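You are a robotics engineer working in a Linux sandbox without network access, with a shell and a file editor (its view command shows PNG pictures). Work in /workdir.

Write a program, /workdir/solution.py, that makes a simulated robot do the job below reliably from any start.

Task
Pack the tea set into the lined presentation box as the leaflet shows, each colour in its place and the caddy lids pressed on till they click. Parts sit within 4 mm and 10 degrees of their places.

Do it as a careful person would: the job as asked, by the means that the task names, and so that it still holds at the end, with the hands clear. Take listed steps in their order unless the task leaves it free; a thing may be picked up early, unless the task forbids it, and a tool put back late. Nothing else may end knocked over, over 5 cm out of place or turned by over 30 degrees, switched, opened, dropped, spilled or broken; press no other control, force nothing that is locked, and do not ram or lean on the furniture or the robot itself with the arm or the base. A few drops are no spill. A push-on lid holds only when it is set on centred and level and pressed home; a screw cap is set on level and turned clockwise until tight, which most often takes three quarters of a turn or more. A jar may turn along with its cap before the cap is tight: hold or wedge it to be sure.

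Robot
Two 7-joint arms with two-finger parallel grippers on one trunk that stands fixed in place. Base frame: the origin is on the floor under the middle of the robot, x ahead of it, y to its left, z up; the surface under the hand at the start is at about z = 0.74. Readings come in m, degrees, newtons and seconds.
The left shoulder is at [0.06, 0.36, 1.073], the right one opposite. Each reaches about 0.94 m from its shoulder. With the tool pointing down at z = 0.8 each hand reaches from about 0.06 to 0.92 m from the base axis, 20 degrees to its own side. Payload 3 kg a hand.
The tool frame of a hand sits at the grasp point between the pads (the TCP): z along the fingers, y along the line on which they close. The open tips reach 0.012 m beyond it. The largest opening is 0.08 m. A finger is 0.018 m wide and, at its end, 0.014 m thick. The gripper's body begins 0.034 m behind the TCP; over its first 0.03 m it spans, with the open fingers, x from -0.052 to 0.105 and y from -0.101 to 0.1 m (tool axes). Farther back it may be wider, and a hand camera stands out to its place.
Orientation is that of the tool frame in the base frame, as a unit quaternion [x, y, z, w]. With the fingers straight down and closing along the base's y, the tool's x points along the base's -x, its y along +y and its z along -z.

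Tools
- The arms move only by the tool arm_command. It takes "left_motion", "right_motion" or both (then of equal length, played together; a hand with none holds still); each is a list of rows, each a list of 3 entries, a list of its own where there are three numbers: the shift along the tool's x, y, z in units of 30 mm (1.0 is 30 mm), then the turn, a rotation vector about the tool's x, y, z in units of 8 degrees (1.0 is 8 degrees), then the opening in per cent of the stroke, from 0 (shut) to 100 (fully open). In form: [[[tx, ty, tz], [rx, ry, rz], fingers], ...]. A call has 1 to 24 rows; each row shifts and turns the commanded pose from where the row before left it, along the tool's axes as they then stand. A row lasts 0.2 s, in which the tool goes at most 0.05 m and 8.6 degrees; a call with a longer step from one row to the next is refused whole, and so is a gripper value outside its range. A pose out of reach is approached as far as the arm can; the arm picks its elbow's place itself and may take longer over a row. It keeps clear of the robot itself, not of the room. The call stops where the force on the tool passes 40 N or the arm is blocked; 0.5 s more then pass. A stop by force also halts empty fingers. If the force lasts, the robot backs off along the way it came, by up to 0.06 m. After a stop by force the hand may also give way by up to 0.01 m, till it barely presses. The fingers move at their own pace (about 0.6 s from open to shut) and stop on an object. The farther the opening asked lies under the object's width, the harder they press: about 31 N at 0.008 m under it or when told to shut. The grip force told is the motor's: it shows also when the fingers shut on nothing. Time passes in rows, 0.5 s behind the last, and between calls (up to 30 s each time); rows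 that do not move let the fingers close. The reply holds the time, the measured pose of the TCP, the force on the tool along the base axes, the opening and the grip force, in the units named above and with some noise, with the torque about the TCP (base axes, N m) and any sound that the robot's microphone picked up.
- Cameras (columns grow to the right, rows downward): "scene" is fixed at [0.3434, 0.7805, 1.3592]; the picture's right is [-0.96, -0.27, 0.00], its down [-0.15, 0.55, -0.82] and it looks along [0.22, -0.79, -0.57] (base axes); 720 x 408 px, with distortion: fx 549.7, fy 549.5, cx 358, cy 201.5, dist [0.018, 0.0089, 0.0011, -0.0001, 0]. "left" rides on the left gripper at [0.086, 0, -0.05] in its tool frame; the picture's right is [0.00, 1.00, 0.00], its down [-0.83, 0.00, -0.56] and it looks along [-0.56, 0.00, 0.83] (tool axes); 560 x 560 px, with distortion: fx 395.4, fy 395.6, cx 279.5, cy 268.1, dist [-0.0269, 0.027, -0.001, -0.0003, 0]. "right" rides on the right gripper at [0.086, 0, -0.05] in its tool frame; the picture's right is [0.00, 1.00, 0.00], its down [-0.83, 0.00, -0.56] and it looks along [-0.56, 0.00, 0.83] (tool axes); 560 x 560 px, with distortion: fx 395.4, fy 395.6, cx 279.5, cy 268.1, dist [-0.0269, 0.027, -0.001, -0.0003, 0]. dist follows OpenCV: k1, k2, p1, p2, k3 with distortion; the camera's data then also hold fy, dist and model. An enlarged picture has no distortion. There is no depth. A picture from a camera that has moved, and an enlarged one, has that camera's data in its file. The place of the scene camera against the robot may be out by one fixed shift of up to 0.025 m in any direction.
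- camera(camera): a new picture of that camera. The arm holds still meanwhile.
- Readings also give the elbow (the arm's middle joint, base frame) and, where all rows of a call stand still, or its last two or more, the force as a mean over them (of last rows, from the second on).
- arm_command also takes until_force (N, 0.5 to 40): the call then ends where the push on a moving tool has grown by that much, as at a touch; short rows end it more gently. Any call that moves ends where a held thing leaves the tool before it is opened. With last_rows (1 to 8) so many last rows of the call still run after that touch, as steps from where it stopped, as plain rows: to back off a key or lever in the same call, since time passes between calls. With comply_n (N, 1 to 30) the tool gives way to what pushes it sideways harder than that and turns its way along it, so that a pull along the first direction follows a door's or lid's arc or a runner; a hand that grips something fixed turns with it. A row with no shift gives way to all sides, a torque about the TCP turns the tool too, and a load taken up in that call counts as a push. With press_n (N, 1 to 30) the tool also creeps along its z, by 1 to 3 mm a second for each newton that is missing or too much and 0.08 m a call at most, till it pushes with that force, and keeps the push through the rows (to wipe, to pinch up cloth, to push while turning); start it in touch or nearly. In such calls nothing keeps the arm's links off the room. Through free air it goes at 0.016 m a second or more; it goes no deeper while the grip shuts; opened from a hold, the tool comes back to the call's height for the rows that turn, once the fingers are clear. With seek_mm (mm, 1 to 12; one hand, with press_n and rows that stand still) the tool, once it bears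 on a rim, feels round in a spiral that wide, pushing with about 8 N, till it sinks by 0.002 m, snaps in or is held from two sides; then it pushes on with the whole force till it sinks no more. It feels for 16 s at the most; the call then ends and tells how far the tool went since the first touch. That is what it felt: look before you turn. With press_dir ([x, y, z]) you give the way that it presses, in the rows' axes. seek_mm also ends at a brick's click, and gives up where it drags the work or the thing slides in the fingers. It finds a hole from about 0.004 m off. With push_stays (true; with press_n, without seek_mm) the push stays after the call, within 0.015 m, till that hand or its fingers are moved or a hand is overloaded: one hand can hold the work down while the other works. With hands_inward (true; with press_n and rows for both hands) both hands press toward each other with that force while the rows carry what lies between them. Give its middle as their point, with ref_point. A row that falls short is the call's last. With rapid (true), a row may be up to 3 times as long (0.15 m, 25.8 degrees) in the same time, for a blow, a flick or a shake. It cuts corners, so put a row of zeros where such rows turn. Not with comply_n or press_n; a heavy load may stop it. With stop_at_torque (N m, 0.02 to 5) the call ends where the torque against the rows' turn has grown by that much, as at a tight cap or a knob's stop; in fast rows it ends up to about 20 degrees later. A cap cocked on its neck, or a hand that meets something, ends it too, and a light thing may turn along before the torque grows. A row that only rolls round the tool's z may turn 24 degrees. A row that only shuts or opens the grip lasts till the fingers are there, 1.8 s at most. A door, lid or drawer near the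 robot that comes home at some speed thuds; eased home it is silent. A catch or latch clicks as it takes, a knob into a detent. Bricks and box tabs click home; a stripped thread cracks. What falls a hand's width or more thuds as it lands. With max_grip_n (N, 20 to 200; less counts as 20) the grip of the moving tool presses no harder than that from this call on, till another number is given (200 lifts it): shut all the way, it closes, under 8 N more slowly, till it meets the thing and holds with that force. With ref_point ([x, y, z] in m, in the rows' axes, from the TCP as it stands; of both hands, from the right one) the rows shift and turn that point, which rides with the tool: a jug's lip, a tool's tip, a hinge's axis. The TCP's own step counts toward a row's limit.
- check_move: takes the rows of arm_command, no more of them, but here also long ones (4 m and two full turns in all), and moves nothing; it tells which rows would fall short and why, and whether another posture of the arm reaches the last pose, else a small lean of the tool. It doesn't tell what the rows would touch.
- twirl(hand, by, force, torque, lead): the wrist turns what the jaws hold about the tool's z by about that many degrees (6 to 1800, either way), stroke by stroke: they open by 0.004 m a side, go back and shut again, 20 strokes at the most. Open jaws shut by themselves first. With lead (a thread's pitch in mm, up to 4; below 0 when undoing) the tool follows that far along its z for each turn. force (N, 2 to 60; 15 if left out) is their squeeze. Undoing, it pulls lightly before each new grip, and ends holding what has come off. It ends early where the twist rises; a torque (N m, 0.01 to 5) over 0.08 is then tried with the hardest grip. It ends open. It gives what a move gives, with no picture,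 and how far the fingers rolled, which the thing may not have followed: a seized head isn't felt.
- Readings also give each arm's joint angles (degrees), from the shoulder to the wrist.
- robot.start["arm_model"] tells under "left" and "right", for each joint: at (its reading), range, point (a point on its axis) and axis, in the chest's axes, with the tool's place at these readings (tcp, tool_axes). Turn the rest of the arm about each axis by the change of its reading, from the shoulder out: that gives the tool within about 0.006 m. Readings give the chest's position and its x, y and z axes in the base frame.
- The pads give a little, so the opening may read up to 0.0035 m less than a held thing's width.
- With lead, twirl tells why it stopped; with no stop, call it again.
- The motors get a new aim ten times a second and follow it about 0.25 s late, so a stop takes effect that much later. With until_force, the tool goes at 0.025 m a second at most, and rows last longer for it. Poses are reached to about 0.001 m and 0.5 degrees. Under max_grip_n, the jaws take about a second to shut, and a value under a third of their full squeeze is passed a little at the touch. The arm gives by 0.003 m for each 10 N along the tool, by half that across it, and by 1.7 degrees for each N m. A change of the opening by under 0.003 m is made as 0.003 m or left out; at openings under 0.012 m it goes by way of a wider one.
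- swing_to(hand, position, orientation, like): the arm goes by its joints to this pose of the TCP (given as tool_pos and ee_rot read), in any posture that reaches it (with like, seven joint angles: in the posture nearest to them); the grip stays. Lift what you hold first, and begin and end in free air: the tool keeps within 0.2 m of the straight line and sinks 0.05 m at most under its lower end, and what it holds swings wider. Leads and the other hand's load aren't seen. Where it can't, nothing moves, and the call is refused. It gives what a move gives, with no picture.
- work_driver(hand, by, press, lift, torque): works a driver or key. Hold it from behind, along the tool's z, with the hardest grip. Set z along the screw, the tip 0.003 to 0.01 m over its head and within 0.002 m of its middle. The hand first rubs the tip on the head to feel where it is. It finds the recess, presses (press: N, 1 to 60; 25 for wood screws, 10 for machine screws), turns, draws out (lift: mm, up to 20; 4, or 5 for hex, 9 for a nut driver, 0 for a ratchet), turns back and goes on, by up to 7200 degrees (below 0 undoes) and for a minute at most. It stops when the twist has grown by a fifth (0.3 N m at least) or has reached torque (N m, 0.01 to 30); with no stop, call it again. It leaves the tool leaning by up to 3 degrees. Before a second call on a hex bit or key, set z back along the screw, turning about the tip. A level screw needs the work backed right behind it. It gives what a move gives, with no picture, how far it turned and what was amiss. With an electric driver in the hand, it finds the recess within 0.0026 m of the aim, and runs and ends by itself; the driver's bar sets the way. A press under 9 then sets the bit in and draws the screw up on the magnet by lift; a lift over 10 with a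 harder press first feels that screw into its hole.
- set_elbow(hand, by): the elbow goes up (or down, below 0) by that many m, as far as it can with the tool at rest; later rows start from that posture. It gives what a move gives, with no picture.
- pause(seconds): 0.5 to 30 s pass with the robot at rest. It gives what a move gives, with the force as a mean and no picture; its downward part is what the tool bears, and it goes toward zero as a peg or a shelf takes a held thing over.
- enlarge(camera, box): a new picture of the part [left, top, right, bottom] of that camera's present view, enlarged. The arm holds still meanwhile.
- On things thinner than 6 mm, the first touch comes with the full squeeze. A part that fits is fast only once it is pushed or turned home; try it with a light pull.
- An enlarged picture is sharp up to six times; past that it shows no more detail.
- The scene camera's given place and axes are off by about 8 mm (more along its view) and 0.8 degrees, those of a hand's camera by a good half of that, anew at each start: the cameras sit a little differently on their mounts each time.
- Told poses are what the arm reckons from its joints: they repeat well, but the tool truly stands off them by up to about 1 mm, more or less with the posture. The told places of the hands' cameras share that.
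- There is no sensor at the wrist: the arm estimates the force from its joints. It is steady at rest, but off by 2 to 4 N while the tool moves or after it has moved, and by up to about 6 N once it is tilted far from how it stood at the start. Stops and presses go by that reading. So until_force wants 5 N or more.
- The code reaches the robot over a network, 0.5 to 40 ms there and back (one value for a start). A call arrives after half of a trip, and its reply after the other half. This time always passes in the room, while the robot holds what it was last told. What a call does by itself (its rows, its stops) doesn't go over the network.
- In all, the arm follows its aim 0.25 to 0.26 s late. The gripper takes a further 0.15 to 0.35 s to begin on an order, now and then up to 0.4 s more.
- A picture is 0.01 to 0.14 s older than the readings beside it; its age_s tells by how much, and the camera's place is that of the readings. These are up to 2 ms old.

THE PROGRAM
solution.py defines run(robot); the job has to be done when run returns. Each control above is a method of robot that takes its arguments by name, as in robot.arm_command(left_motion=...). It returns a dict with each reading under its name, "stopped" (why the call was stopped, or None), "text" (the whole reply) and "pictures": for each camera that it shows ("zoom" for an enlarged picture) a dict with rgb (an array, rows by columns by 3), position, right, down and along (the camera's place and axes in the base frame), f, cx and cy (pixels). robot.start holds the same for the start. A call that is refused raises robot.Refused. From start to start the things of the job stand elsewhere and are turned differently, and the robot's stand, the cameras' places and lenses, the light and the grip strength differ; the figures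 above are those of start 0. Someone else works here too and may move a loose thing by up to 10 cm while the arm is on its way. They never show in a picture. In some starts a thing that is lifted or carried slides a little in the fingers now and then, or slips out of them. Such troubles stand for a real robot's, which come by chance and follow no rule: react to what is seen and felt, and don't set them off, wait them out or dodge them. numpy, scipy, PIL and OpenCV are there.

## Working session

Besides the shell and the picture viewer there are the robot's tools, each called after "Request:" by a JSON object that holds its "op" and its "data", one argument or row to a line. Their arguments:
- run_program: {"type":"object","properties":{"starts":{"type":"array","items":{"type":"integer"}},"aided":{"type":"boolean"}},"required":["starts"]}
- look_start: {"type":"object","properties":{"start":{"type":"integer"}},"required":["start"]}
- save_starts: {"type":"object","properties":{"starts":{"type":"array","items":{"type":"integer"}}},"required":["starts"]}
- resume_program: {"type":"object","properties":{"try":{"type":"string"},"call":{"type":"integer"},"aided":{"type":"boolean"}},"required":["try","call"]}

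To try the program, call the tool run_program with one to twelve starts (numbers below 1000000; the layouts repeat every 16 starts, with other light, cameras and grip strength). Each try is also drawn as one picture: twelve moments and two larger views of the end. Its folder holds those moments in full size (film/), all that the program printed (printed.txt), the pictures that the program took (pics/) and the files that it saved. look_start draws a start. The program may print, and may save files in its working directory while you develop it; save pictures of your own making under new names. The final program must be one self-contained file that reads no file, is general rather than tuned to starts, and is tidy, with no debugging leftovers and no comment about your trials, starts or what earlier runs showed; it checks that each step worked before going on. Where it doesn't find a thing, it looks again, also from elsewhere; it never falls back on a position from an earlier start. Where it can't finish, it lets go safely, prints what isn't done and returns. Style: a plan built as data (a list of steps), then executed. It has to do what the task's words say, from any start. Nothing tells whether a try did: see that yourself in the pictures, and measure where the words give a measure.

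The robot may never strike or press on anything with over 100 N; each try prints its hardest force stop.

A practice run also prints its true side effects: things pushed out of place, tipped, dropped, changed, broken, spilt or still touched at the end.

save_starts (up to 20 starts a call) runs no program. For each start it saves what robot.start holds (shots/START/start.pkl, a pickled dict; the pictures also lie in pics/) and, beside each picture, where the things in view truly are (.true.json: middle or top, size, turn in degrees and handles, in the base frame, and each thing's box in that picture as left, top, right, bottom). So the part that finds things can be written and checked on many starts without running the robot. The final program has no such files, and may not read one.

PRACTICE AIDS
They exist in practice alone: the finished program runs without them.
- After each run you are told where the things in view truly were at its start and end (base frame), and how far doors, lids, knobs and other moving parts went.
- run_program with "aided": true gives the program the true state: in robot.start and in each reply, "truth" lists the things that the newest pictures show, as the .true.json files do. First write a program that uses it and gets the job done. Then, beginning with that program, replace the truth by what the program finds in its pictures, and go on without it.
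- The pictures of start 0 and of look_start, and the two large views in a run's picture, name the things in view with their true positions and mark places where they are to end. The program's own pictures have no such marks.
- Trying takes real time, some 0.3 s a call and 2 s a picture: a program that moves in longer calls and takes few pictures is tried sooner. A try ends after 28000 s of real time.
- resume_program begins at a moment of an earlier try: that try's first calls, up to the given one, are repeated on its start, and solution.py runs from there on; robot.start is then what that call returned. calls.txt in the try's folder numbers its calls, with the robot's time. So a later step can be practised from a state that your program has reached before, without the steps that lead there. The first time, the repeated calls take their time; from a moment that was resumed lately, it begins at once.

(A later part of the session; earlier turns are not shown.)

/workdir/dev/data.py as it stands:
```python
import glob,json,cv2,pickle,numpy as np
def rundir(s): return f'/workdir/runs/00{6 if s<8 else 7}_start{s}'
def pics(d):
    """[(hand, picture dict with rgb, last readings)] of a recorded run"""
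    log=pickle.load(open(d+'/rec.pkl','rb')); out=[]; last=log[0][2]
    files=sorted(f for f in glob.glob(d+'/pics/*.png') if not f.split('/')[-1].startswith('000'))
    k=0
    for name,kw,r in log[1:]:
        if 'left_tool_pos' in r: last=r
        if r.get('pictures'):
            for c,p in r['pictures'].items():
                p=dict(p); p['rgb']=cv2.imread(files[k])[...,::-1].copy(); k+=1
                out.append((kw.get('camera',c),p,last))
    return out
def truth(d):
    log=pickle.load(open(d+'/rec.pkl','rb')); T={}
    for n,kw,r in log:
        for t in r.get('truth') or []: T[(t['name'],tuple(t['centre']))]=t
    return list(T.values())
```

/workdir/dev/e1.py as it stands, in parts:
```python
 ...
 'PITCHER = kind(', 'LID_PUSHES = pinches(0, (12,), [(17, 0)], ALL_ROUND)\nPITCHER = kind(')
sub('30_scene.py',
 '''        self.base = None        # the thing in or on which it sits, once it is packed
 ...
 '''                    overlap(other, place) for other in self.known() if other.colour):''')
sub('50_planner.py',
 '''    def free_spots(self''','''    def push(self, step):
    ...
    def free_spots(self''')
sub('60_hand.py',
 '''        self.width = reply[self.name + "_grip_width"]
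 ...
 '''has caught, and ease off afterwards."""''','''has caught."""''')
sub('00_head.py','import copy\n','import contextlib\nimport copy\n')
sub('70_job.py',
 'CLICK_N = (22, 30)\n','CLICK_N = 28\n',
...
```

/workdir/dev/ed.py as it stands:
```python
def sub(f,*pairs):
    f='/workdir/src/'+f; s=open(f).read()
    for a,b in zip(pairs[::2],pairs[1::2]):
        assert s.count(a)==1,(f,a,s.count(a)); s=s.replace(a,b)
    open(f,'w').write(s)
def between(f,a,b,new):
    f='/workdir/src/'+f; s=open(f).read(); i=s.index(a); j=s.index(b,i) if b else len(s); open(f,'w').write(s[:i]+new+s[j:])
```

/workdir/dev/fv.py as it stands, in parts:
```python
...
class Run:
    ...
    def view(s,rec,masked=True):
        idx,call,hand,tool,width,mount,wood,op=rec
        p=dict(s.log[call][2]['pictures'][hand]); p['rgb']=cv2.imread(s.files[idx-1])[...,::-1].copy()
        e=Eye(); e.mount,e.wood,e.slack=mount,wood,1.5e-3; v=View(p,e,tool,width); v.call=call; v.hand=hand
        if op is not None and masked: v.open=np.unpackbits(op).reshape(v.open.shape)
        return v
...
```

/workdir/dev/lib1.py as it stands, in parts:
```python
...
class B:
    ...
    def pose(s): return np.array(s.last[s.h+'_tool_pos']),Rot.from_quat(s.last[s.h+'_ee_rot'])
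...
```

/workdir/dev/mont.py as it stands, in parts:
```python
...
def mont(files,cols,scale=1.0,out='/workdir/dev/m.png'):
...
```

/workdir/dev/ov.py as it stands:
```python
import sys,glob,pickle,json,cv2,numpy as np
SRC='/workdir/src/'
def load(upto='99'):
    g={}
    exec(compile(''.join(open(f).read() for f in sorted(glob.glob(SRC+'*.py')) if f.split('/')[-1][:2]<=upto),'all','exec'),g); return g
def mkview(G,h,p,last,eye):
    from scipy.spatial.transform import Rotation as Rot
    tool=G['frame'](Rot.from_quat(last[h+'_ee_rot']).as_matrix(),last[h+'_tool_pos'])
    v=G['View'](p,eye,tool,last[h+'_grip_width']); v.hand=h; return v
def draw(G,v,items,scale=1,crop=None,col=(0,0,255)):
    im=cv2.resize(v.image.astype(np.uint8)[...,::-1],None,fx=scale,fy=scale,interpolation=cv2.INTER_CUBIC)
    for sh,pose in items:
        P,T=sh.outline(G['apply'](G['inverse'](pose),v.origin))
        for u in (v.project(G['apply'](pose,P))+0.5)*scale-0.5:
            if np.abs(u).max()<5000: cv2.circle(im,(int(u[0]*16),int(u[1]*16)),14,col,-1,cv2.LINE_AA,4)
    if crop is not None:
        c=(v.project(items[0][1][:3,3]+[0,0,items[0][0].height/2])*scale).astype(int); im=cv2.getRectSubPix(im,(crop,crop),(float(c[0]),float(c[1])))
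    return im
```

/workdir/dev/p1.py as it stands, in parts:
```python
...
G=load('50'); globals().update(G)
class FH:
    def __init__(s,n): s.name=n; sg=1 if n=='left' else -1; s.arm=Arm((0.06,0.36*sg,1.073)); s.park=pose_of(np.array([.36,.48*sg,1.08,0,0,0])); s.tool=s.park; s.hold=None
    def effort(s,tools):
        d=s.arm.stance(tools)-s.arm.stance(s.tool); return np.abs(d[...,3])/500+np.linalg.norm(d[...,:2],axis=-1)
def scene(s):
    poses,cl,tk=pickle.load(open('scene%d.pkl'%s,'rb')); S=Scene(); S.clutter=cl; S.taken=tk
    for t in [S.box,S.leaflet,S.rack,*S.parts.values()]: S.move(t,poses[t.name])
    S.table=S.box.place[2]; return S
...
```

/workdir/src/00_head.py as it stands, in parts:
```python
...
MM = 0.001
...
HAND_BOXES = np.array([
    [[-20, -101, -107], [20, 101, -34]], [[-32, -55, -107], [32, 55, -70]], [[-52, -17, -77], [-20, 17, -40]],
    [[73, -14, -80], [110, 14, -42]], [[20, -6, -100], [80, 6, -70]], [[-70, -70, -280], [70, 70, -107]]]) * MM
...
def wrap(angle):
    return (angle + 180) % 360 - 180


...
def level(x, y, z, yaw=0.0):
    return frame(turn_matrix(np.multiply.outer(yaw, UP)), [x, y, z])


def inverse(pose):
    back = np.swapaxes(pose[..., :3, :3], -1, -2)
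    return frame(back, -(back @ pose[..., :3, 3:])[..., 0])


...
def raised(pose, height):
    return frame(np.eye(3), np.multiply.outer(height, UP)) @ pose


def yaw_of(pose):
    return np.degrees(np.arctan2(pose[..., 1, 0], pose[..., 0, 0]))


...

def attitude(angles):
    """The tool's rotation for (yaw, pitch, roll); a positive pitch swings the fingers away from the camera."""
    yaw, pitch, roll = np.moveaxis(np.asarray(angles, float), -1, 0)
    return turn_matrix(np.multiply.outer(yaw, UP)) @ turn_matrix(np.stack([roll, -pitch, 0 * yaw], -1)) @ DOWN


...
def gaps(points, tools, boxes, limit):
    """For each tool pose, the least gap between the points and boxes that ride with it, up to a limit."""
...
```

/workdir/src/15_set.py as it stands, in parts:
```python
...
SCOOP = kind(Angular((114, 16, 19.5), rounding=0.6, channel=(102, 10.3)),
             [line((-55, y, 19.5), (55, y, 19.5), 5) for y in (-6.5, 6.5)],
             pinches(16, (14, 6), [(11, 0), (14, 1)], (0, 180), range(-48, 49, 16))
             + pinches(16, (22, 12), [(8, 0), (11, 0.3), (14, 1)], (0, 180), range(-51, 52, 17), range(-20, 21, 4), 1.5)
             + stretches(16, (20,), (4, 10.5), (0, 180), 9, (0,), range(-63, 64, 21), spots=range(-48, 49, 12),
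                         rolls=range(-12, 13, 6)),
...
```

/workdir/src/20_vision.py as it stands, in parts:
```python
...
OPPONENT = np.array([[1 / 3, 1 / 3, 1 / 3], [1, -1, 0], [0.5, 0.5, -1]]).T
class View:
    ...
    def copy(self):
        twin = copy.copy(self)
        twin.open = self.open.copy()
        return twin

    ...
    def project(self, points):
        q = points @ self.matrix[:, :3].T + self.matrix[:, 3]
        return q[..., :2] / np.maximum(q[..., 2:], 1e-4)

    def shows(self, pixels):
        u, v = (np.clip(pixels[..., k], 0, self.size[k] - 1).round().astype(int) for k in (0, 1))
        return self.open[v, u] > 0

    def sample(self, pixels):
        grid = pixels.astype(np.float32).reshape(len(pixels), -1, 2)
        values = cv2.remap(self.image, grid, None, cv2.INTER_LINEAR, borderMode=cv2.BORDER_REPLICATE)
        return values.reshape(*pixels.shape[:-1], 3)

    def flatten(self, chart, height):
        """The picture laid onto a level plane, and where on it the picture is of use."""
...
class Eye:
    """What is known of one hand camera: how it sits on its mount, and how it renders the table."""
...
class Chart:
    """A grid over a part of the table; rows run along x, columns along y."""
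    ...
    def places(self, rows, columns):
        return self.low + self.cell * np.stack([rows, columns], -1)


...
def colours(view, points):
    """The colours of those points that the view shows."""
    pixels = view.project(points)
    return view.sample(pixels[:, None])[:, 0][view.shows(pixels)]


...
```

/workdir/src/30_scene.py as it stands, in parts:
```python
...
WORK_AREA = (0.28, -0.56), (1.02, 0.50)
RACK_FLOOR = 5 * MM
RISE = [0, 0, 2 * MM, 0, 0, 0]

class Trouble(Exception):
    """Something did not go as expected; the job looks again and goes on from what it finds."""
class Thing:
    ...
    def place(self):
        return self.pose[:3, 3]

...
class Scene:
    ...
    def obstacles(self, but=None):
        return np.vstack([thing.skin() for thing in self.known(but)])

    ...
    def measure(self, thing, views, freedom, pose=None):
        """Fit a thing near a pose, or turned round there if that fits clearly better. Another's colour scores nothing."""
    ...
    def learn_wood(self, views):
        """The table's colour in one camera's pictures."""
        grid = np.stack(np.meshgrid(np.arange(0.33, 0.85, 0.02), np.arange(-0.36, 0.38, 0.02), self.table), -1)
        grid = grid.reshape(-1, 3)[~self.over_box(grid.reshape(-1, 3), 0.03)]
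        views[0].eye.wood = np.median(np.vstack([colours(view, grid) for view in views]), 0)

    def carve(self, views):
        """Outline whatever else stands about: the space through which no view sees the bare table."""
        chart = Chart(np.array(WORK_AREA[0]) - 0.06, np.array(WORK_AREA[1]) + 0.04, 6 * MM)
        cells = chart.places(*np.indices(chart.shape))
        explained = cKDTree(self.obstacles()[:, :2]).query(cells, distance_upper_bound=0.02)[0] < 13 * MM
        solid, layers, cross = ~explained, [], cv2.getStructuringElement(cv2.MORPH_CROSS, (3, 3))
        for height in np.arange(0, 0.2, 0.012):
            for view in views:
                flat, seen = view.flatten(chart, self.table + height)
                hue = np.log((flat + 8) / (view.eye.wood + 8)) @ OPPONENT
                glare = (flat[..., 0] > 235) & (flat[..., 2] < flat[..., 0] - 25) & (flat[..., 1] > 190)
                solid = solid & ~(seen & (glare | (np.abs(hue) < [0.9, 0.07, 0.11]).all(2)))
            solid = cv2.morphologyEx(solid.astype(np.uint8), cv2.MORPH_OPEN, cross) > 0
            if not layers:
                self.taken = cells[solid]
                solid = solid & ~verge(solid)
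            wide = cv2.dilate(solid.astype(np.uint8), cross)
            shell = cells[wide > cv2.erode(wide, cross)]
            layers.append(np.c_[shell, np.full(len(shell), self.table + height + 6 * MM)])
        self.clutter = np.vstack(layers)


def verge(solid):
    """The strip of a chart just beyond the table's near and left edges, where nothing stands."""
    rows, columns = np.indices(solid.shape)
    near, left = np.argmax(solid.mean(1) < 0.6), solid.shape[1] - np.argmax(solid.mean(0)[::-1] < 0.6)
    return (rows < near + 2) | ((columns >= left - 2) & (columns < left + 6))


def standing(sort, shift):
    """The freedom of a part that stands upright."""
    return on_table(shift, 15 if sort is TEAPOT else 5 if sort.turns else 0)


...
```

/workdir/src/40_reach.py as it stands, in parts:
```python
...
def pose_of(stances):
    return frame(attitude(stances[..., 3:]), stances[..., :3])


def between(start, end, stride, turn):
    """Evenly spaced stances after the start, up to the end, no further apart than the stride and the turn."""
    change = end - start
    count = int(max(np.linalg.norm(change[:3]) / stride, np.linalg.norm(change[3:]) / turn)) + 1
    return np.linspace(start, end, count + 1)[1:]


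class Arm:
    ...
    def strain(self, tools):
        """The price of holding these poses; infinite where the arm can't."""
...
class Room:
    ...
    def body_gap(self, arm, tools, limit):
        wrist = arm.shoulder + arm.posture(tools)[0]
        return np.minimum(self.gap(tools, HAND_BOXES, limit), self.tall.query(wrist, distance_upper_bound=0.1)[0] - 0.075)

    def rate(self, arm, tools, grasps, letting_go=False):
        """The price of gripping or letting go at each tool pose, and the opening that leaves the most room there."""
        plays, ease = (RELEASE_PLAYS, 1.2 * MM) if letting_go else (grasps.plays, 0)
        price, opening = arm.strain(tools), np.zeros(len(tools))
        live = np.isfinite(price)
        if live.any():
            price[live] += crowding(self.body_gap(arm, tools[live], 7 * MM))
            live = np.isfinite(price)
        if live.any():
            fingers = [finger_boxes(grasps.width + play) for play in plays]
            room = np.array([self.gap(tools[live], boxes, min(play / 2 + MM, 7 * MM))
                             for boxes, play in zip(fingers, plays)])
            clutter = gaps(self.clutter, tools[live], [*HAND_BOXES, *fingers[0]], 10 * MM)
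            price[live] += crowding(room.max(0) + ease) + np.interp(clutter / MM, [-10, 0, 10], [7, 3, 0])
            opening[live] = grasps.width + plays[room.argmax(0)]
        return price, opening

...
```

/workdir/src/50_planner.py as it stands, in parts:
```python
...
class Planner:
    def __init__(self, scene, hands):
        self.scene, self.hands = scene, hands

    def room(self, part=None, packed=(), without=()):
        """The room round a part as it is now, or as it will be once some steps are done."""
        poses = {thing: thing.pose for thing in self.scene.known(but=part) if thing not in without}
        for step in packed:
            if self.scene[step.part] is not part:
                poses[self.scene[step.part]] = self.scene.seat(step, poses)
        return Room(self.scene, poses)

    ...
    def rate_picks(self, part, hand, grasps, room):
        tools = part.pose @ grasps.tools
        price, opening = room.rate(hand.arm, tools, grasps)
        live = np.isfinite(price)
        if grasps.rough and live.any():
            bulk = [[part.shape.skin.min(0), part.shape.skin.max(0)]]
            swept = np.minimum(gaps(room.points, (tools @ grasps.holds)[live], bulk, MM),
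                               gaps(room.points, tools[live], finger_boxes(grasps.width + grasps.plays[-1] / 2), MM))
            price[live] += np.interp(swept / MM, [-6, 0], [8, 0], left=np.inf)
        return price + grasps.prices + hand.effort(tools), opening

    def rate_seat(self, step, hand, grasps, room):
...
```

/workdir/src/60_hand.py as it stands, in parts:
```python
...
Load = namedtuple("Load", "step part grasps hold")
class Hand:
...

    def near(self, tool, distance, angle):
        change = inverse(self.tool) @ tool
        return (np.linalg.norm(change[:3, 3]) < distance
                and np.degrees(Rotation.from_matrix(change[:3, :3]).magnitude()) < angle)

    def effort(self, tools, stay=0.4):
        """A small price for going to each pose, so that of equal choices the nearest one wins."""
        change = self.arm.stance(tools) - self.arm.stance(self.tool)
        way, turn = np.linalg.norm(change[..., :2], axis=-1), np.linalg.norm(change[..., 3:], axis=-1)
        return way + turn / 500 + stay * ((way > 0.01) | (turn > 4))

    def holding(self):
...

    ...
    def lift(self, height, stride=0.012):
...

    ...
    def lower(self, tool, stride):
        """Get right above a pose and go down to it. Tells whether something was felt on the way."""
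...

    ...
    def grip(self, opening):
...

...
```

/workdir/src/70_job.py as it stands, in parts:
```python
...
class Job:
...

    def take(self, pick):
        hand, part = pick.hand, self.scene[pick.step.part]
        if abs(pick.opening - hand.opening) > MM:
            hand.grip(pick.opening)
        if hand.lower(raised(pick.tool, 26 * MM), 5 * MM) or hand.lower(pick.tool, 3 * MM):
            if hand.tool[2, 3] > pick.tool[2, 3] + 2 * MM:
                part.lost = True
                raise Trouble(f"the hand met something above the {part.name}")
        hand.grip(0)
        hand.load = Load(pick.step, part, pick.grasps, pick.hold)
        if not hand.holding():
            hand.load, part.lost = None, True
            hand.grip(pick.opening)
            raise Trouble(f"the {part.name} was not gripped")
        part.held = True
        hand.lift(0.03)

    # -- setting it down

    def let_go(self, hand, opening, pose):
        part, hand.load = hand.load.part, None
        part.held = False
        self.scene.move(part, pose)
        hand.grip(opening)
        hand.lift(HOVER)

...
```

View /workdir/dev/a.png

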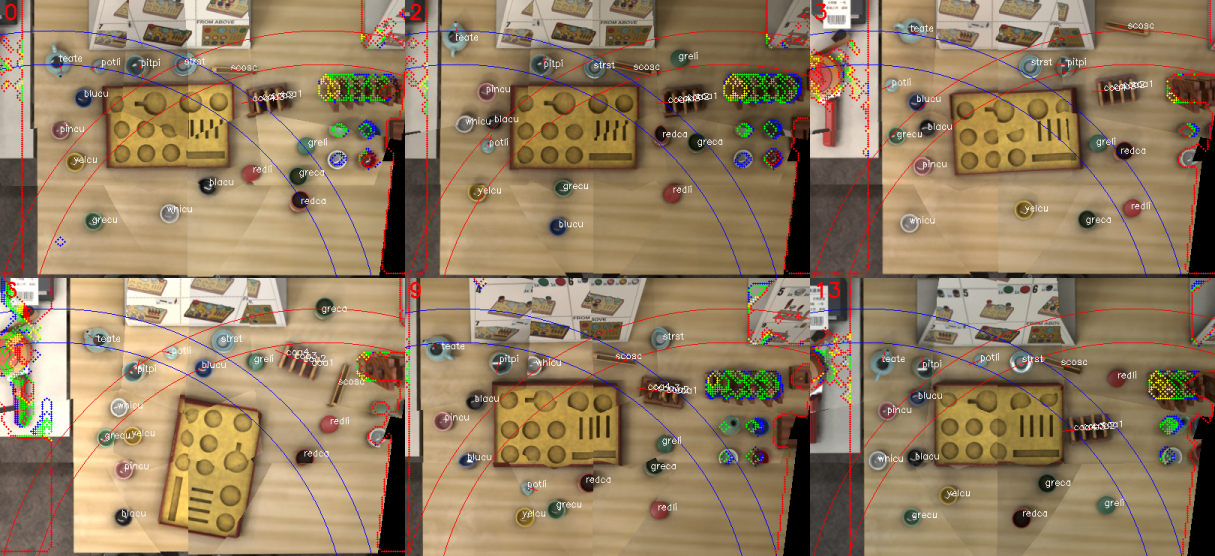

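```bash
cd /workdir/dev; export OMP_NUM_THREADS=1 OPENBLAS_NUM_THREADS=1
python3 - <<'E'
from ed import *
sub('40_reach.py',"np.interp(clutter / MM, [-10, 0, 10], [7, 3, 0])","np.interp(clutter / MM, [-15, 0, 10], [15, 3, 0])")
sub('50_planner.py',
"        self.scene, self.hands = scene, hands\n","        self.scene, self.hands = scene, hands\n        self.failed = []        # tool poses at which a part could not be taken\n",
'''        return price + grasps.prices + hand.effort(tools), opening
''','''        for tool in self.failed:
            price += 4 * alike(tools, tool, 0.02, 25)
        return price + grasps.prices + hand.effort(tools), opening
''')
sub('00_head.py','''def attitude(angles):''','''def alike(poses, pose, distance, angle):
    change = inverse(pose) @ poses
    cosine = (np.trace(change[..., :3, :3], axis1=-2, axis2=-1) - 1) / 2
    return (np.linalg.norm(change[..., :3, 3], axis=-1) < distance) & (cosine > np.cos(np.radians(angle)))


def attitude(angles):''')
between('60_hand.py','    def near(','    def effort(','''    def near(self, tool, distance, angle):
        return alike(self.tool, tool, distance, angle)

''')
between('70_job.py','    def take(self','    # -- setting it down','''    def take(self, pick):
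        hand, part = pick.hand, self.scene[pick.step.part]
        if abs(pick.opening - hand.opening) > MM:
            hand.grip(pick.opening)
        felt = hand.lower(raised(pick.tool, 26 * MM), 5 * MM) or hand.lower(pick.tool, 3 * MM)
        if not felt or hand.tool[2, 3] < pick.tool[2, 3] + 2 * MM:
            hand.grip(0)
            hand.load = Load(pick.step, part, pick.grasps, pick.hold)
            if hand.holding():
                part.held = True
                return hand.lift(0.03)
            hand.load = None
            hand.grip(pick.opening)
        self.planner.failed.append(pick.tool)
        part.lost = True
        raise Trouble(f"the {part.name} could not be gripped")

''')
E
sed -i 's/def effort(s,tools):/def effort(s,tools,stay=0):/' p1.py
cat > y3.py <<'E'
"""does measure() get over a wrong turn?"""
from fv import *
S=Scene(); S.box.pose=level(5,5,0); n=0
for run in sys.argv[1:]:
    R=Run(run); seen=set()
    for f in R.fits:
        if f['pivot'] is not None or f['name'] not in('TEAPOT','POT_LID','PITCHER','SCOOP') or len(f['views'])!=1 or f['seen']<.3 or f['score']<.7: continue
        rec=f['views'][0]
        if (rec[1],f['name']) in seen or f['out'][2,3]>.745: continue
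        seen.add((rec[1],f['name'])); v=R.view(rec); k=G[f['name']]; th=Thing('x',k); out=[]
        for dy in (180,) if k is SCOOP else (25,90,170,-60,-130):
            m=S.measure(th,[v],standing(k,4*MM),f['out']@level(0,0,0,dy)); out.append(wrap(yaw_of(m.pose)-yaw_of(f['out']))); n+=1
        if np.abs(out).max()>5: print(run[-2:],rec[1],f['name'],np.round(out))
print(n)
E
python3 y3.py 016_start16 016_start17 016_start18 016_start20 016_start21 016_start22 014_start19
(python3 p1.py 1 0 1 2 3 4 5 6 7 > /tmp/a.txt & python3 p1.py 1 8 9 10 11 12 13 14 15 > /tmp/b.txt; wait); cat /tmp/a.txt /tmp/b.txt | sed 's/  */ /g' | cut -c1-130
```

```text
16 63 POT_LID [  -1.   -1.   -1.   -1. -129.]
17 63 TEAPOT [-167. -167. -167. -167. -168.]
17 94 POT_LID [-0. 90. -0. -1. -0.]
18 60 TEAPOT [ 10.  11. 177.  10.  15.]
18 62 TEAPOT [11. 11. 11. 11. 11.]
18 120 POT_LID [   1.    1.    0.    0. -129.]
22 31 PITCHER [ 25.   2.   3. -60.   3.]
22 77 POT_LID [-1. 91. -0.  0. -0.]
19 46 POT_LID [25. -2. -2. -2. -1.]
19 84 POT_LID [ -1.  -0.  -1. -60.  -1.]
138
layout 0 moves 22 worst 11.8 15s
 strainer l RELAY 11.8(put 0.9) pick [-180 -27 0] h27 o16 | put [390 -60 -80] o12 d0 z131 0.3s
 red caddy r RELAY 4.3(put 0.5) pick [0 0 0] h42 o18 | put [405 -60 0] o12 d0 z102 0.6s
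 coaster 2 r seat 5.9(put 1.8) pick [-80 0 0] h50 o16 | put [679 -33 91] o2 d0 z150 1.7s
 coaster 3 r seat 5.7(put 1.8) pick [-80 0 0] h50 o16 | put [679 -58 91] o2 d0 z150 1.7s
 scoop r RELAY 11.2(put 0.6) pick [-92 -33 0] h26 o14 | put [482 -52 10] o12 d0 z178 0.9s
layout 1 moves 19 worst 11.1 11s
 teapot l seat 11.1(put 3.0) pick [-177 -14 0] h33 o16 | put [756 73 -42] o6 d0 z178 1.0s
 coaster 2 r seat 6.1(put 1.3) pick [-102 0 0] h50 o16 | put [683 -42 90] o6 d0 z150 1.4s
 coaster 1 r seat 6.2(put 2.1) pick [168 -21 0] h54 o10 | put [683 -17 0] o2 d0 z172 1.3s
 coaster 3 r seat 6.6(put 0.6) pick [ 78 -21 0] h52 o16 | put [683 -67 90] o6 d0 z155 1.3s
 scoop r seat 7.0(put 2.5) pick [94 14 0] h25 o14 | put [ 613 -100 90] o6 d5 z152 0.5s
layout 2 moves 21 worst 19.5 8s
 strainer r RELAY 11.6(put 0.8) pick [200 -21 0] h27 o5 | put [450 -45 70] o12 d0 z126 0.5s
 teapot l RELAY 19.5(put 2.0) pick [-138 -27 10] h29 o17 rough | put [490 191 -22] o12 d0 z281 1.2s
 scoop r seat 5.9(put 2.4) pick [-102 -21 0] h25 o14 | put [602 0 90] o6 d5 z164 0.4s
 coaster 2 r seat 5.7(put 1.7) pick [-83 0 0] h50 o16 | put [672 -37 90] o6 d0 z150 0.3s
 coaster 3 r seat 5.5(put 1.5) pick [97 0 0] h50 o16 | put [672 -62 90] o2 d0 z150 0.3s
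 coaster 1 r seat 9.3(put 5.6) pick [-83 0 0] h50 o16 | put [672 -12 90] o2 d0 z150 0.2s
layout 3 moves 21 worst 36.6 10s
 teapot l RELAY 17.4(put 1.3) pick [-174 -40 5] h32 o17 rough | put [426 66 -58] o12 d0 z237 1.1s
 coaster 2 r seat 5.2(put 1.2) pick [-82 0 0] h50 o16 | put [ 666 -135 93] o6 d0 z150 0.6s
 coaster 3 r seat 5.5(put 1.5) pick [98 0 0] h50 o16 | put [ 668 -160 93] o2 d0 z150 0.7s
 coaster 1 r seat 9.2(put 5.5) pick [-82 0 0] h50 o16 | put [ 665 -110 93] o2 d0 z150 0.6s
 scoop r RELAY 36.6(put 0.6) pick [195 -32 6] h25 o64 rough | put [ 573 -360 0] o12 d0 z247 0.4s
layout 4 moves 23 worst 17.8 12s
 strainer r RELAY 10.0(put 0.8) pick [180 -27 0] h24 o16 | put [450 -60 60] o12 d0 z127 0.3s
 pitcher l RELAY 6.6(put 1.4) pick [-12 14 0] h41 o18 | put [ 375 15 -230] o12 d0 z134 1.0s
 pot lid l RELAY 17.8(put 1.1) pick [-181 -36 0] h30 o40 rough | put [466 -50 -84] o12 d0 z217 0.7s
 red caddy r RELAY 4.1(put 0.3) pick [0 0 0] h42 o18 | put [465 -90 0] o12 d0 z102 0.5s
 coaster 2 r seat 5.6(put 1.2) pick [93 0 0] h50 o16 | put [672 -37 90] o6 d0 z150 1.0s
 coaster 3 r seat 5.7(put 1.5) pick [93 0 0] h50 o16 | put [672 -62 90] o2 d0 z150 1.1s
 scoop r seat 9.8(put 4.2) pick [86 21 0] h25 o14 | put [602 -96 90] o6 d5 z164 0.6s
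layout 5 moves 19 worst 5.7 5s
 coaster 2 r seat 5.3(put 1.1) pick [85 0 0] h50 o16 | put [622 -86 90] o6 d0 z150 0.2s
 coaster 1 r seat 5.3(put 1.9) pick [175 -14 0] h54 o10 | put [622 -61 0] o2 d0 z166 0.1s
 coaster 3 r seat 5.7(put 1.5) pick [86 0 0] h50 o16 | put [ 622 -111 90] o2 d0 z150 0.1s
layout 6 moves 19 worst 6.0 5s
 green caddy r seat 5.4(put 0.9) pick [180 -27 0] h52 o18 | put [ 377 -100 30] o12 d0 z170 0.3s
 coaster 2 r seat 6.0(put 1.9) pick [68 0 0] h50 o16 | put [433 -37 -10] o2 d0 z150 0.4s
 coaster 3 r seat 5.7(put 1.9) pick [67 0 0] h50 o16 | put [408 -32 -10] o2 d0 z150 0.2s
layout 7 moves 20 worst 16.8 33s
 red lid r seat 8.2(put 1.0) pick [ 50 -33 0] h23 o18 | put [696 30 110] o12 d0 z265 2.6s
 coaster 2 r seat 5.4(put 1.5) pick [-81 0 0] h50 o16 | put [ 626 -189 90] o6 d0 z150 2.7s
 coaster 3 r seat 5.4(put 1.4) pick [9 0 0] h52 o4 | put [ 626 -214 0] o2 d0 z152 2.6s
 scoop r RELAY 16.8(put 0.9) pick [ 90 0 -16] h23 o12 rough | put [324 15 0] o12 d0 z128 2.0s
layout 8 moves 20 worst 20.7 24s
 coaster 1 r seat 5.5(put 0.3) pick [-2 0 0] h52 o4 | put [623 -61 0] o12 d0 z152 1.9s
 coaster 2 r seat 5.4(put 1.2) pick [88 0 0] h50 o16 | put [623 -86 90] o6 d0 z150 1.9s
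 coaster 3 r seat 5.8(put 1.8) pick [88 0 0] h50 o16 | put [ 623 -111 90] o2 d0 z150 1.9s
 scoop r RELAY 20.7(put 0.5) pick [136 -27 0] h25 o62 rough | put [374 -3 70] o12 d0 z171 1.9s
layout 9 moves 19 worst 7.0 4s
 coaster 1 r seat 7.0(put 0.4) pick [172 -14 0] h54 o4 | put [622 37 180] o12 d0 z146 0.1s
 coaster 2 r seat 5.1(put 0.9) pick [82 0 0] h50 o16 | put [622 12 90] o6 d0 z150 0.1s
 coaster 3 r seat 5.5(put 1.5) pick [82 0 0] h50 o16 | put [622 -13 90] o2 d0 z150 0.1s
layout 10 moves 19 worst 10.7 4s
 teapot l seat 10.7(put 1.0) pick [-25 14 0] h30 o16 | put [694 29 -34] o12 d0 z215 0.6s
 coaster 2 r seat 5.7(put 1.5) pick [91 0 0] h50 o16 | put [622 -86 90] o6 d0 z150 0.1s
 coaster 3 r seat 5.5(put 1.4) pick [91 0 0] h50 o16 | put [ 622 -111 90] o2 d0 z150 0.2s
layout 11 moves 22 worst 12.4 25s
 pitcher l RELAY 6.5(put 0.7) pick [-203 -27 0] h42 o18 | put [450 -30 -8] o12 d0 z163 2.3s
 pot lid l RELAY 5.7(put 0.7) pick [ 9 14 0] h29 o16 | put [ 465 -30 -190] o12 d0 z118 1.1s
 coaster 1 r seat 5.2(put 0.2) pick [2 0 0] h52 o4 | put [ 673 -112 0] o12 d0 z152 1.9s
 coaster 3 r seat 5.5(put 1.5) pick [92 0 0] h50 o16 | put [ 673 -162 90] o2 d0 z150 1.6s
 scoop r RELAY 12.4(put 0.5) pick [-84 -21 0] h22 o12 rough | put [ 591 -360 0] o12 d0 z121 1.5s
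layout 12 moves 20 worst 18.8 7s
 pink cup l RELAY 18.8(put 0.5) pick [-132 -24 6] h30 o75 rough | put [747 257 -62] o12 d0 z218 0.3s
 coaster 3 r seat 5.8(put 1.8) pick [76 0 0] h50 o16 | put [ 622 -111 90] o2 d0 z150 0.3s
 coaster 1 r seat 8.5(put 1.9) pick [166 -14 0] h54 o10 | put [622 -61 0] o2 d0 z166 0.2s
layout 13 moves 19 worst 5.5 5s
 coaster 3 r seat 5.5(put 1.4) pick [96 0 0] h50 o16 | put [ 622 -112 90] o2 d0 z150 0.2s
layout 14 moves 21 worst 15.2 41s
 white cup l RELAY 12.0(put 0.4) pick [76 0 -6] h30 o75 rough | put [744 230 76] o12 d0 z90 0.5s
 coaster 2 r seat 5.4(put 1.4) pick [-92 0 0] h50 o16 | put [ 623 -129 92] o6 d0 z150 3.1s
 coaster 3 r seat 5.5(put 1.5) pick [88 0 0] h50 o16 | put [ 624 -154 92] o2 d0 z180 2.9s
 coaster 1 r seat 10.6(put 5.6) pick [-92 7 0] h51 o16 | put [ 622 -104 92] o2 d0 z152 2.7s
 scoop r RELAY 15.2(put 0.8) pick [100 0 -16] h23 o12 rough | put [ 544 -332 -50] o12 d0 z108 2.4s
layout 15 moves 19 worst 17.4 24s
 pot lid l seat 6.3(put 1.0) pick [-20 21 0] h30 o16 | put [ 694 -22 -160] o12 d0 z212 1.6s
 coaster 1 r seat 5.8(put 0.3) pick [-9 7 0] h53 o4 | put [ 622 -112 0] o12 d0 z190 1.6s
 coaster 2 r seat 5.6(put 1.4) pick [81 0 0] h50 o16 | put [ 622 -137 90] o6 d0 z150 2.0s
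 coaster 3 r seat 5.6(put 1.6) pick [82 0 0] h50 o16 | put [ 622 -162 90] o2 d0 z150 1.9s
 scoop r seat 17.4(put 2.2) pick [186 0 0] h23 o14 | put [ 552 -148 90] o6 d5 z243 1.4s
```

```bash
cd /workdir/dev; export OMP_NUM_THREADS=1 OPENBLAS_NUM_THREADS=1
cat > c1.py <<'E'
from p1 import *
for s in (0,1,2,10,12,14,4):
    S=scene(s); c=S.clutter; m=(c[:,1]>.38)&(c[:,0]>.6)&(c[:,0]<1.0)
    print(s,'teapot',S['teapot'].place[:2].round(3),[ (int(z*1e3), round(c[m&(abs(c[:,2]-S.table-z)<.007)][:,1].min(),3)) for z in (.006,.054,.102,.15,.198) if (m&(abs(c[:,2]-S.table-z)<.007)).any()])
S=scene(2); P=Planner(S,[FH('left'),FH('right')]); room=P.room(S['teapot']); arm=P.hands[0].arm
T=pose_of(np.array([[0.912,0.369,0.771,2,21,0]])); print(arm.strain(T),room.body_gap(arm,T,.01),[gaps(S.clutter,T,[b],.03).round(3) for b in HAND_BOXES])
E
python3 c1.py | sed 's/np.float64//g'; python3 - <<'E'
from data import *; from mont import mont
P=pics(rundir(2)); mont([cv2.resize(P[i][1]['rgb'][...,::-1],(420,420),interpolation=cv2.INTER_AREA) for i in (2,6)]+[cv2.imread('/workdir/shots/2/pics/000_scene.png' if glob.glob('/workdir/shots/2/pics/000_scene.png') else glob.glob('/workdir/shots/2/**/*scene*.png',recursive=True)[0])[:, :420].copy().repeat(1,0)[:408].__array__() if 0 else cv2.resize(cv2.imread(glob.glob('/workdir/shots/2/**/*scene*.png',recursive=True)[0])[:, :408],(420,420))],3,1,'a.png')
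E
```

```text
0 teapot [0.856 0.342] [(6, (0.442)), (54, (0.442)), (102, (0.442)), (150, (0.442)), (198, (0.442))]
1 teapot [0.896 0.344] [(6, (0.442)), (54, (0.442)), (102, (0.442)), (150, (0.442)), (198, (0.442))]
2 teapot [0.914 0.367] [(6, (0.442)), (54, (0.442)), (102, (0.442)), (150, (0.442)), (198, (0.442))]
10 teapot [0.882 0.295] [(6, (0.394)), (54, (0.394)), (102, (0.394)), (150, (0.394)), (198, (0.394))]
12 teapot [0.794 0.196] [(6, (0.394)), (54, (0.394)), (102, (0.394)), (150, (0.394)), (198, (0.394))]
14 teapot [0.765 0.233] [(6, (0.448)), (54, (0.406)), (102, (0.388)), (150, (0.382)), (198, (0.382))]
4 teapot [0.836 0.298] [(6, (0.442)), (54, (0.442)), (102, (0.442)), (150, (0.442)), (198, (0.442))]
[0.59195709] [0.00833046] [array([-0.019]), array([0.017]), array([0.03]), array([0.03]), array([0.03]), array([0.002])]
```

View /workdir/dev/a.png

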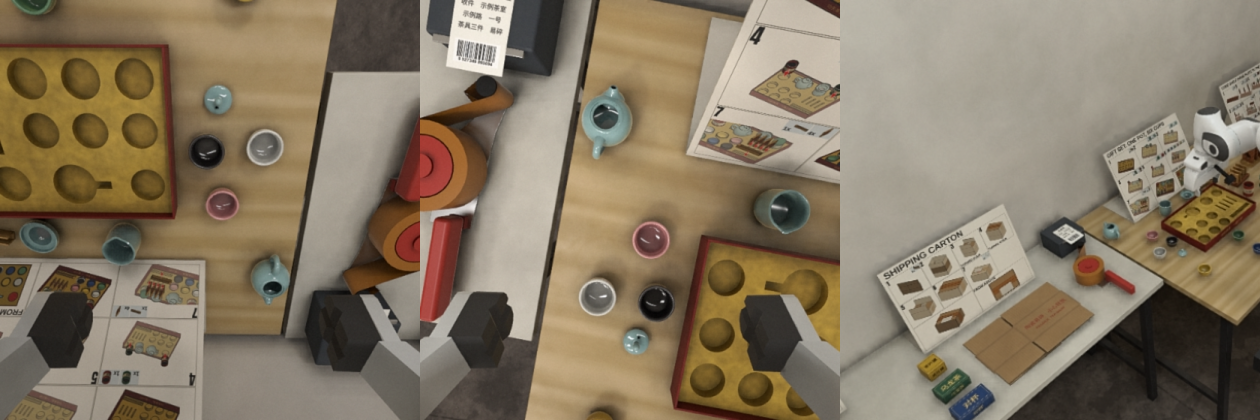

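```bash
cd /workdir/dev; export OMP_NUM_THREADS=1 OPENBLAS_NUM_THREADS=1
cat > c2.py <<'E'
from ov import *; from data import *
G=load('30'); globals().update(G)
for s in (0,2,3,6,9,10,12,14):
    P=pics(rundir(s)); eyes={h:Eye() for h in('left','right')}; V=[mkview(G,h,p,l,eyes[h]) for i,(h,p,l) in enumerate(P) if 1<=i<=6]
    S=Scene(); S.box.pose=pickle.load(open('scene%d.pkl'%s,'rb'))[0]['box']; S.learn_wood(V)
    y=0.425 if s in(0,2,9) else 0.378 if s in (10,12,14) else 0.325
    pts=np.c_[np.linspace(.7,.95,30),np.full(30,y),np.full(30,.74)]
    h=np.vstack([np.log((colours(v,pts)+8)/(v.eye.wood+8))@OPPONENT for v in V]); print(s,len(h),np.percentile(h,[15,50,85],axis=0).T.round(2).tolist())
E
python3 c2.py
```

```text
0 60 [[0.21, 0.28, 0.32], [-0.12, -0.12, -0.11], [-0.29, -0.29, -0.29]]
2 60 [[0.2, 0.33, 0.41], [-0.13, -0.12, -0.12], [-0.3, -0.3, -0.29]]
3 92 [[0.29, 0.32, 0.35], [-0.12, -0.11, -0.11], [-0.29, -0.28, -0.28]]
6 92 [[0.25, 0.29, 0.31], [-0.15, -0.12, -0.11], [-0.28, -0.26, -0.25]]
9 60 [[-0.04, 0.17, 0.26], [-0.3, -0.02, -0.0], [-0.43, -0.04, 0.04]]
10 73 [[0.11, 0.24, 0.32], [-0.12, -0.11, -0.1], [-0.29, -0.28, -0.26]]
12 73 [[0.27, 0.32, 0.39], [-0.11, -0.11, -0.1], [-0.28, -0.27, -0.27]]
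14 73 [[0.03, 0.33, 0.37], [-0.11, -0.1, -0.09], [-0.27, -0.26, -0.26]]
```

```bash
cd /workdir/dev; export OMP_NUM_THREADS=1 OPENBLAS_NUM_THREADS=1
python3 - <<'E'
from ed import *
between('30_scene.py','    def carve(self','def verge(','''    def carve(self, views):
        """Outline whatever else stands about: the space through which no view sees a bare table top."""
        chart = Chart(np.array(WORK_AREA[0]) - 0.06, np.array(WORK_AREA[1]) + 0.04, 6 * MM)
        cells = chart.places(*np.indices(chart.shape))
        explained = cKDTree(self.obstacles()[:, :2]).query(cells, distance_upper_bound=0.02)[0] < 13 * MM
        solid, layers, cross = ~explained, [], cv2.getStructuringElement(cv2.MORPH_CROSS, (3, 3))
        for height in np.arange(0, 0.2, 0.012):
            wood, grey = np.any([bare_tops(view, chart, self.table + height) for view in views], 0)
            solid = cv2.morphologyEx(np.uint8(solid & ~wood), cv2.MORPH_OPEN, cross) > 0
            if not layers:
                self.taken = cells[solid]
                solid &= ~verge(solid)
            solid &= ~(grey & (cells[..., 1] > 0))
            wide = cv2.dilate(np.uint8(solid), cross)
            shell = cells[wide > cv2.erode(wide, cross)]
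            layers.append(np.c_[shell, np.full(len(shell), self.table + height + 6 * MM)])
        self.clutter = np.vstack(layers)


def bare_tops(view, chart, height):
    """Where on a level plane a view sees through to the wooden table, and where to the grey one on its left."""
    flat, seen = view.flatten(chart, height)
    hue = np.log((flat + 8) / (view.eye.wood + 8)) @ OPPONENT
    glare = (flat[..., 0] > 235) & (flat[..., 2] < flat[..., 0] - 25) & (flat[..., 1] > 190)
    return (seen & (glare | (np.abs(hue) < [0.9, 0.07, 0.11]).all(2)),
            seen & (np.abs(hue - SIDE_TABLE) < [0.25, 0.05, 0.07]).all(2))


''')
sub('30_scene.py','RACK_FLOOR = 5 * MM\n','SIDE_TABLE = (0.2, -0.11, -0.28)\nRACK_FLOOR = 5 * MM\n')
E
(python3 t9.py 0 1 2 3 4 5 6 7 > /tmp/a.txt & python3 t9.py 8 9 10 11 12 13 14 15 > /tmp/b.txt; wait); python3 c1.py | sed 's/np.float64//g';  python3 -c "
import cv2; from mont import mont
mont([cv2.imread('m%d.png'%s)[:300,:200] for s in (0,1,2,3,4,6,10,12,14,15)],5,1,'a.png')"
cat > y4.py <<'E'
"""lead of the marks"""
from fv import *
def answer(sort,pose,views):
    turns = np.arange(0, 360, 3); poses, answer = pose @ level(0, 0, 0, turns), np.zeros(len(turns))
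    for (points, weights), view in itertools.product(sort.marks, views):
        pixels = view.project(points @ poses[:, :3, :3].transpose(0, 2, 1) + pose[:3, 3])
        values, shown = (view.sample(pixels) / view.eye.wood @ weights).mean(1), view.shows(pixels).all(1)
        if shown.any(): answer += shown * (values - np.median(values[shown]))
    return gaussian_filter1d(answer, 1.5, mode="wrap") - gaussian_filter1d(answer, 10, mode="wrap")
out={}
for run in sys.argv[1:]:
    R=Run(run); seen=set()
    for f in R.fits:
        if f['pivot'] is not None or f['name'] not in('POT_LID','PITCHER') or len(f['views'])!=1 or f['seen']<.3 or f['score']<.7: continue
        rec=f['views'][0]
        if (rec[1],f['name']) in seen: continue
        seen.add((rec[1],f['name'])); v=R.view(rec); a=answer(G[f['name']],f['out'],[v])
        out.setdefault(f['name'],[]).append('%s:%d %.2f/%.2f'%(run[-2:],rec[1],a[np.r_[-2:3]].max(),a[7:-7].max()))
for k,v in out.items(): print(k,' | '.join(v))
E
python3 y4.py 016_start16 016_start17 016_start18 016_start20 016_start21 016_start22 014_start19
```

```text
0 teapot [0.856 0.342] [(6, (0.442)), (54, (0.442)), (102, (0.442)), (150, (0.442)), (198, (0.442))]
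1 teapot [0.896 0.344] [(6, (0.442)), (54, (0.442)), (102, (0.442)), (150, (0.442)), (198, (0.442))]
2 teapot [0.914 0.367] [(6, (0.442)), (54, (0.442)), (102, (0.442)), (150, (0.442)), (198, (0.442))]
10 teapot [0.882 0.295] [(6, (0.394)), (54, (0.394)), (102, (0.394)), (150, (0.394)), (198, (0.466))]
12 teapot [0.794 0.196] [(6, (0.394)), (54, (0.394)), (102, (0.394)), (150, (0.394)), (198, (0.454))]
14 teapot [0.765 0.233] [(6, (0.382)), (54, (0.382)), (102, (0.382)), (150, (0.424)), (198, (0.424))]
4 teapot [0.836 0.298] [(6, (0.442)), (54, (0.442)), (102, (0.442)), (150, (0.442)), (198, (0.442))]
[0.59195709] [0.00833046] [array([0.02]), array([0.03]), array([0.03]), array([0.03]), array([0.03]), array([0.019])]
PITCHER 16:32 0.38/0.07 | 16:44 0.47/0.36 | 17:31 0.45/0.15 | 17:43 0.55/0.07 | 18:33 0.40/0.10 | 18:44 0.50/0.31 | 18:112 0.00/0.07 | 20:56 0.16/0.08 | 20:70 0.28/0.06 | 20:82 0.35/0.07 | 20:92 0.49/0.04 | 21:31 0.47/0.11 | 21:43 0.52/0.09 | 21:65 0.65/0.03 | 22:31 0.17/0.10 | 22:42 0.47/0.13 | 22:66 0.34/0.11 | 19:29 0.30/0.15 | 19:40 0.52/0.14 | 19:75 0.08/0.04
POT_LID 16:63 0.68/0.17 | 16:76 0.54/0.15 | 17:94 0.64/0.12 | 17:105 0.52/0.10 | 18:120 0.63/0.14 | 18:131 0.56/0.11 | 20:102 0.56/0.07 | 20:114 0.61/0.04 | 21:74 0.50/0.05 | 21:85 0.54/0.04 | 22:77 0.57/0.13 | 22:91 0.69/0.07 | 22:355 0.63/0.11 | 19:46 0.60/0.05 | 19:84 0.48/0.03 | 19:96 0.49/0.03
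```

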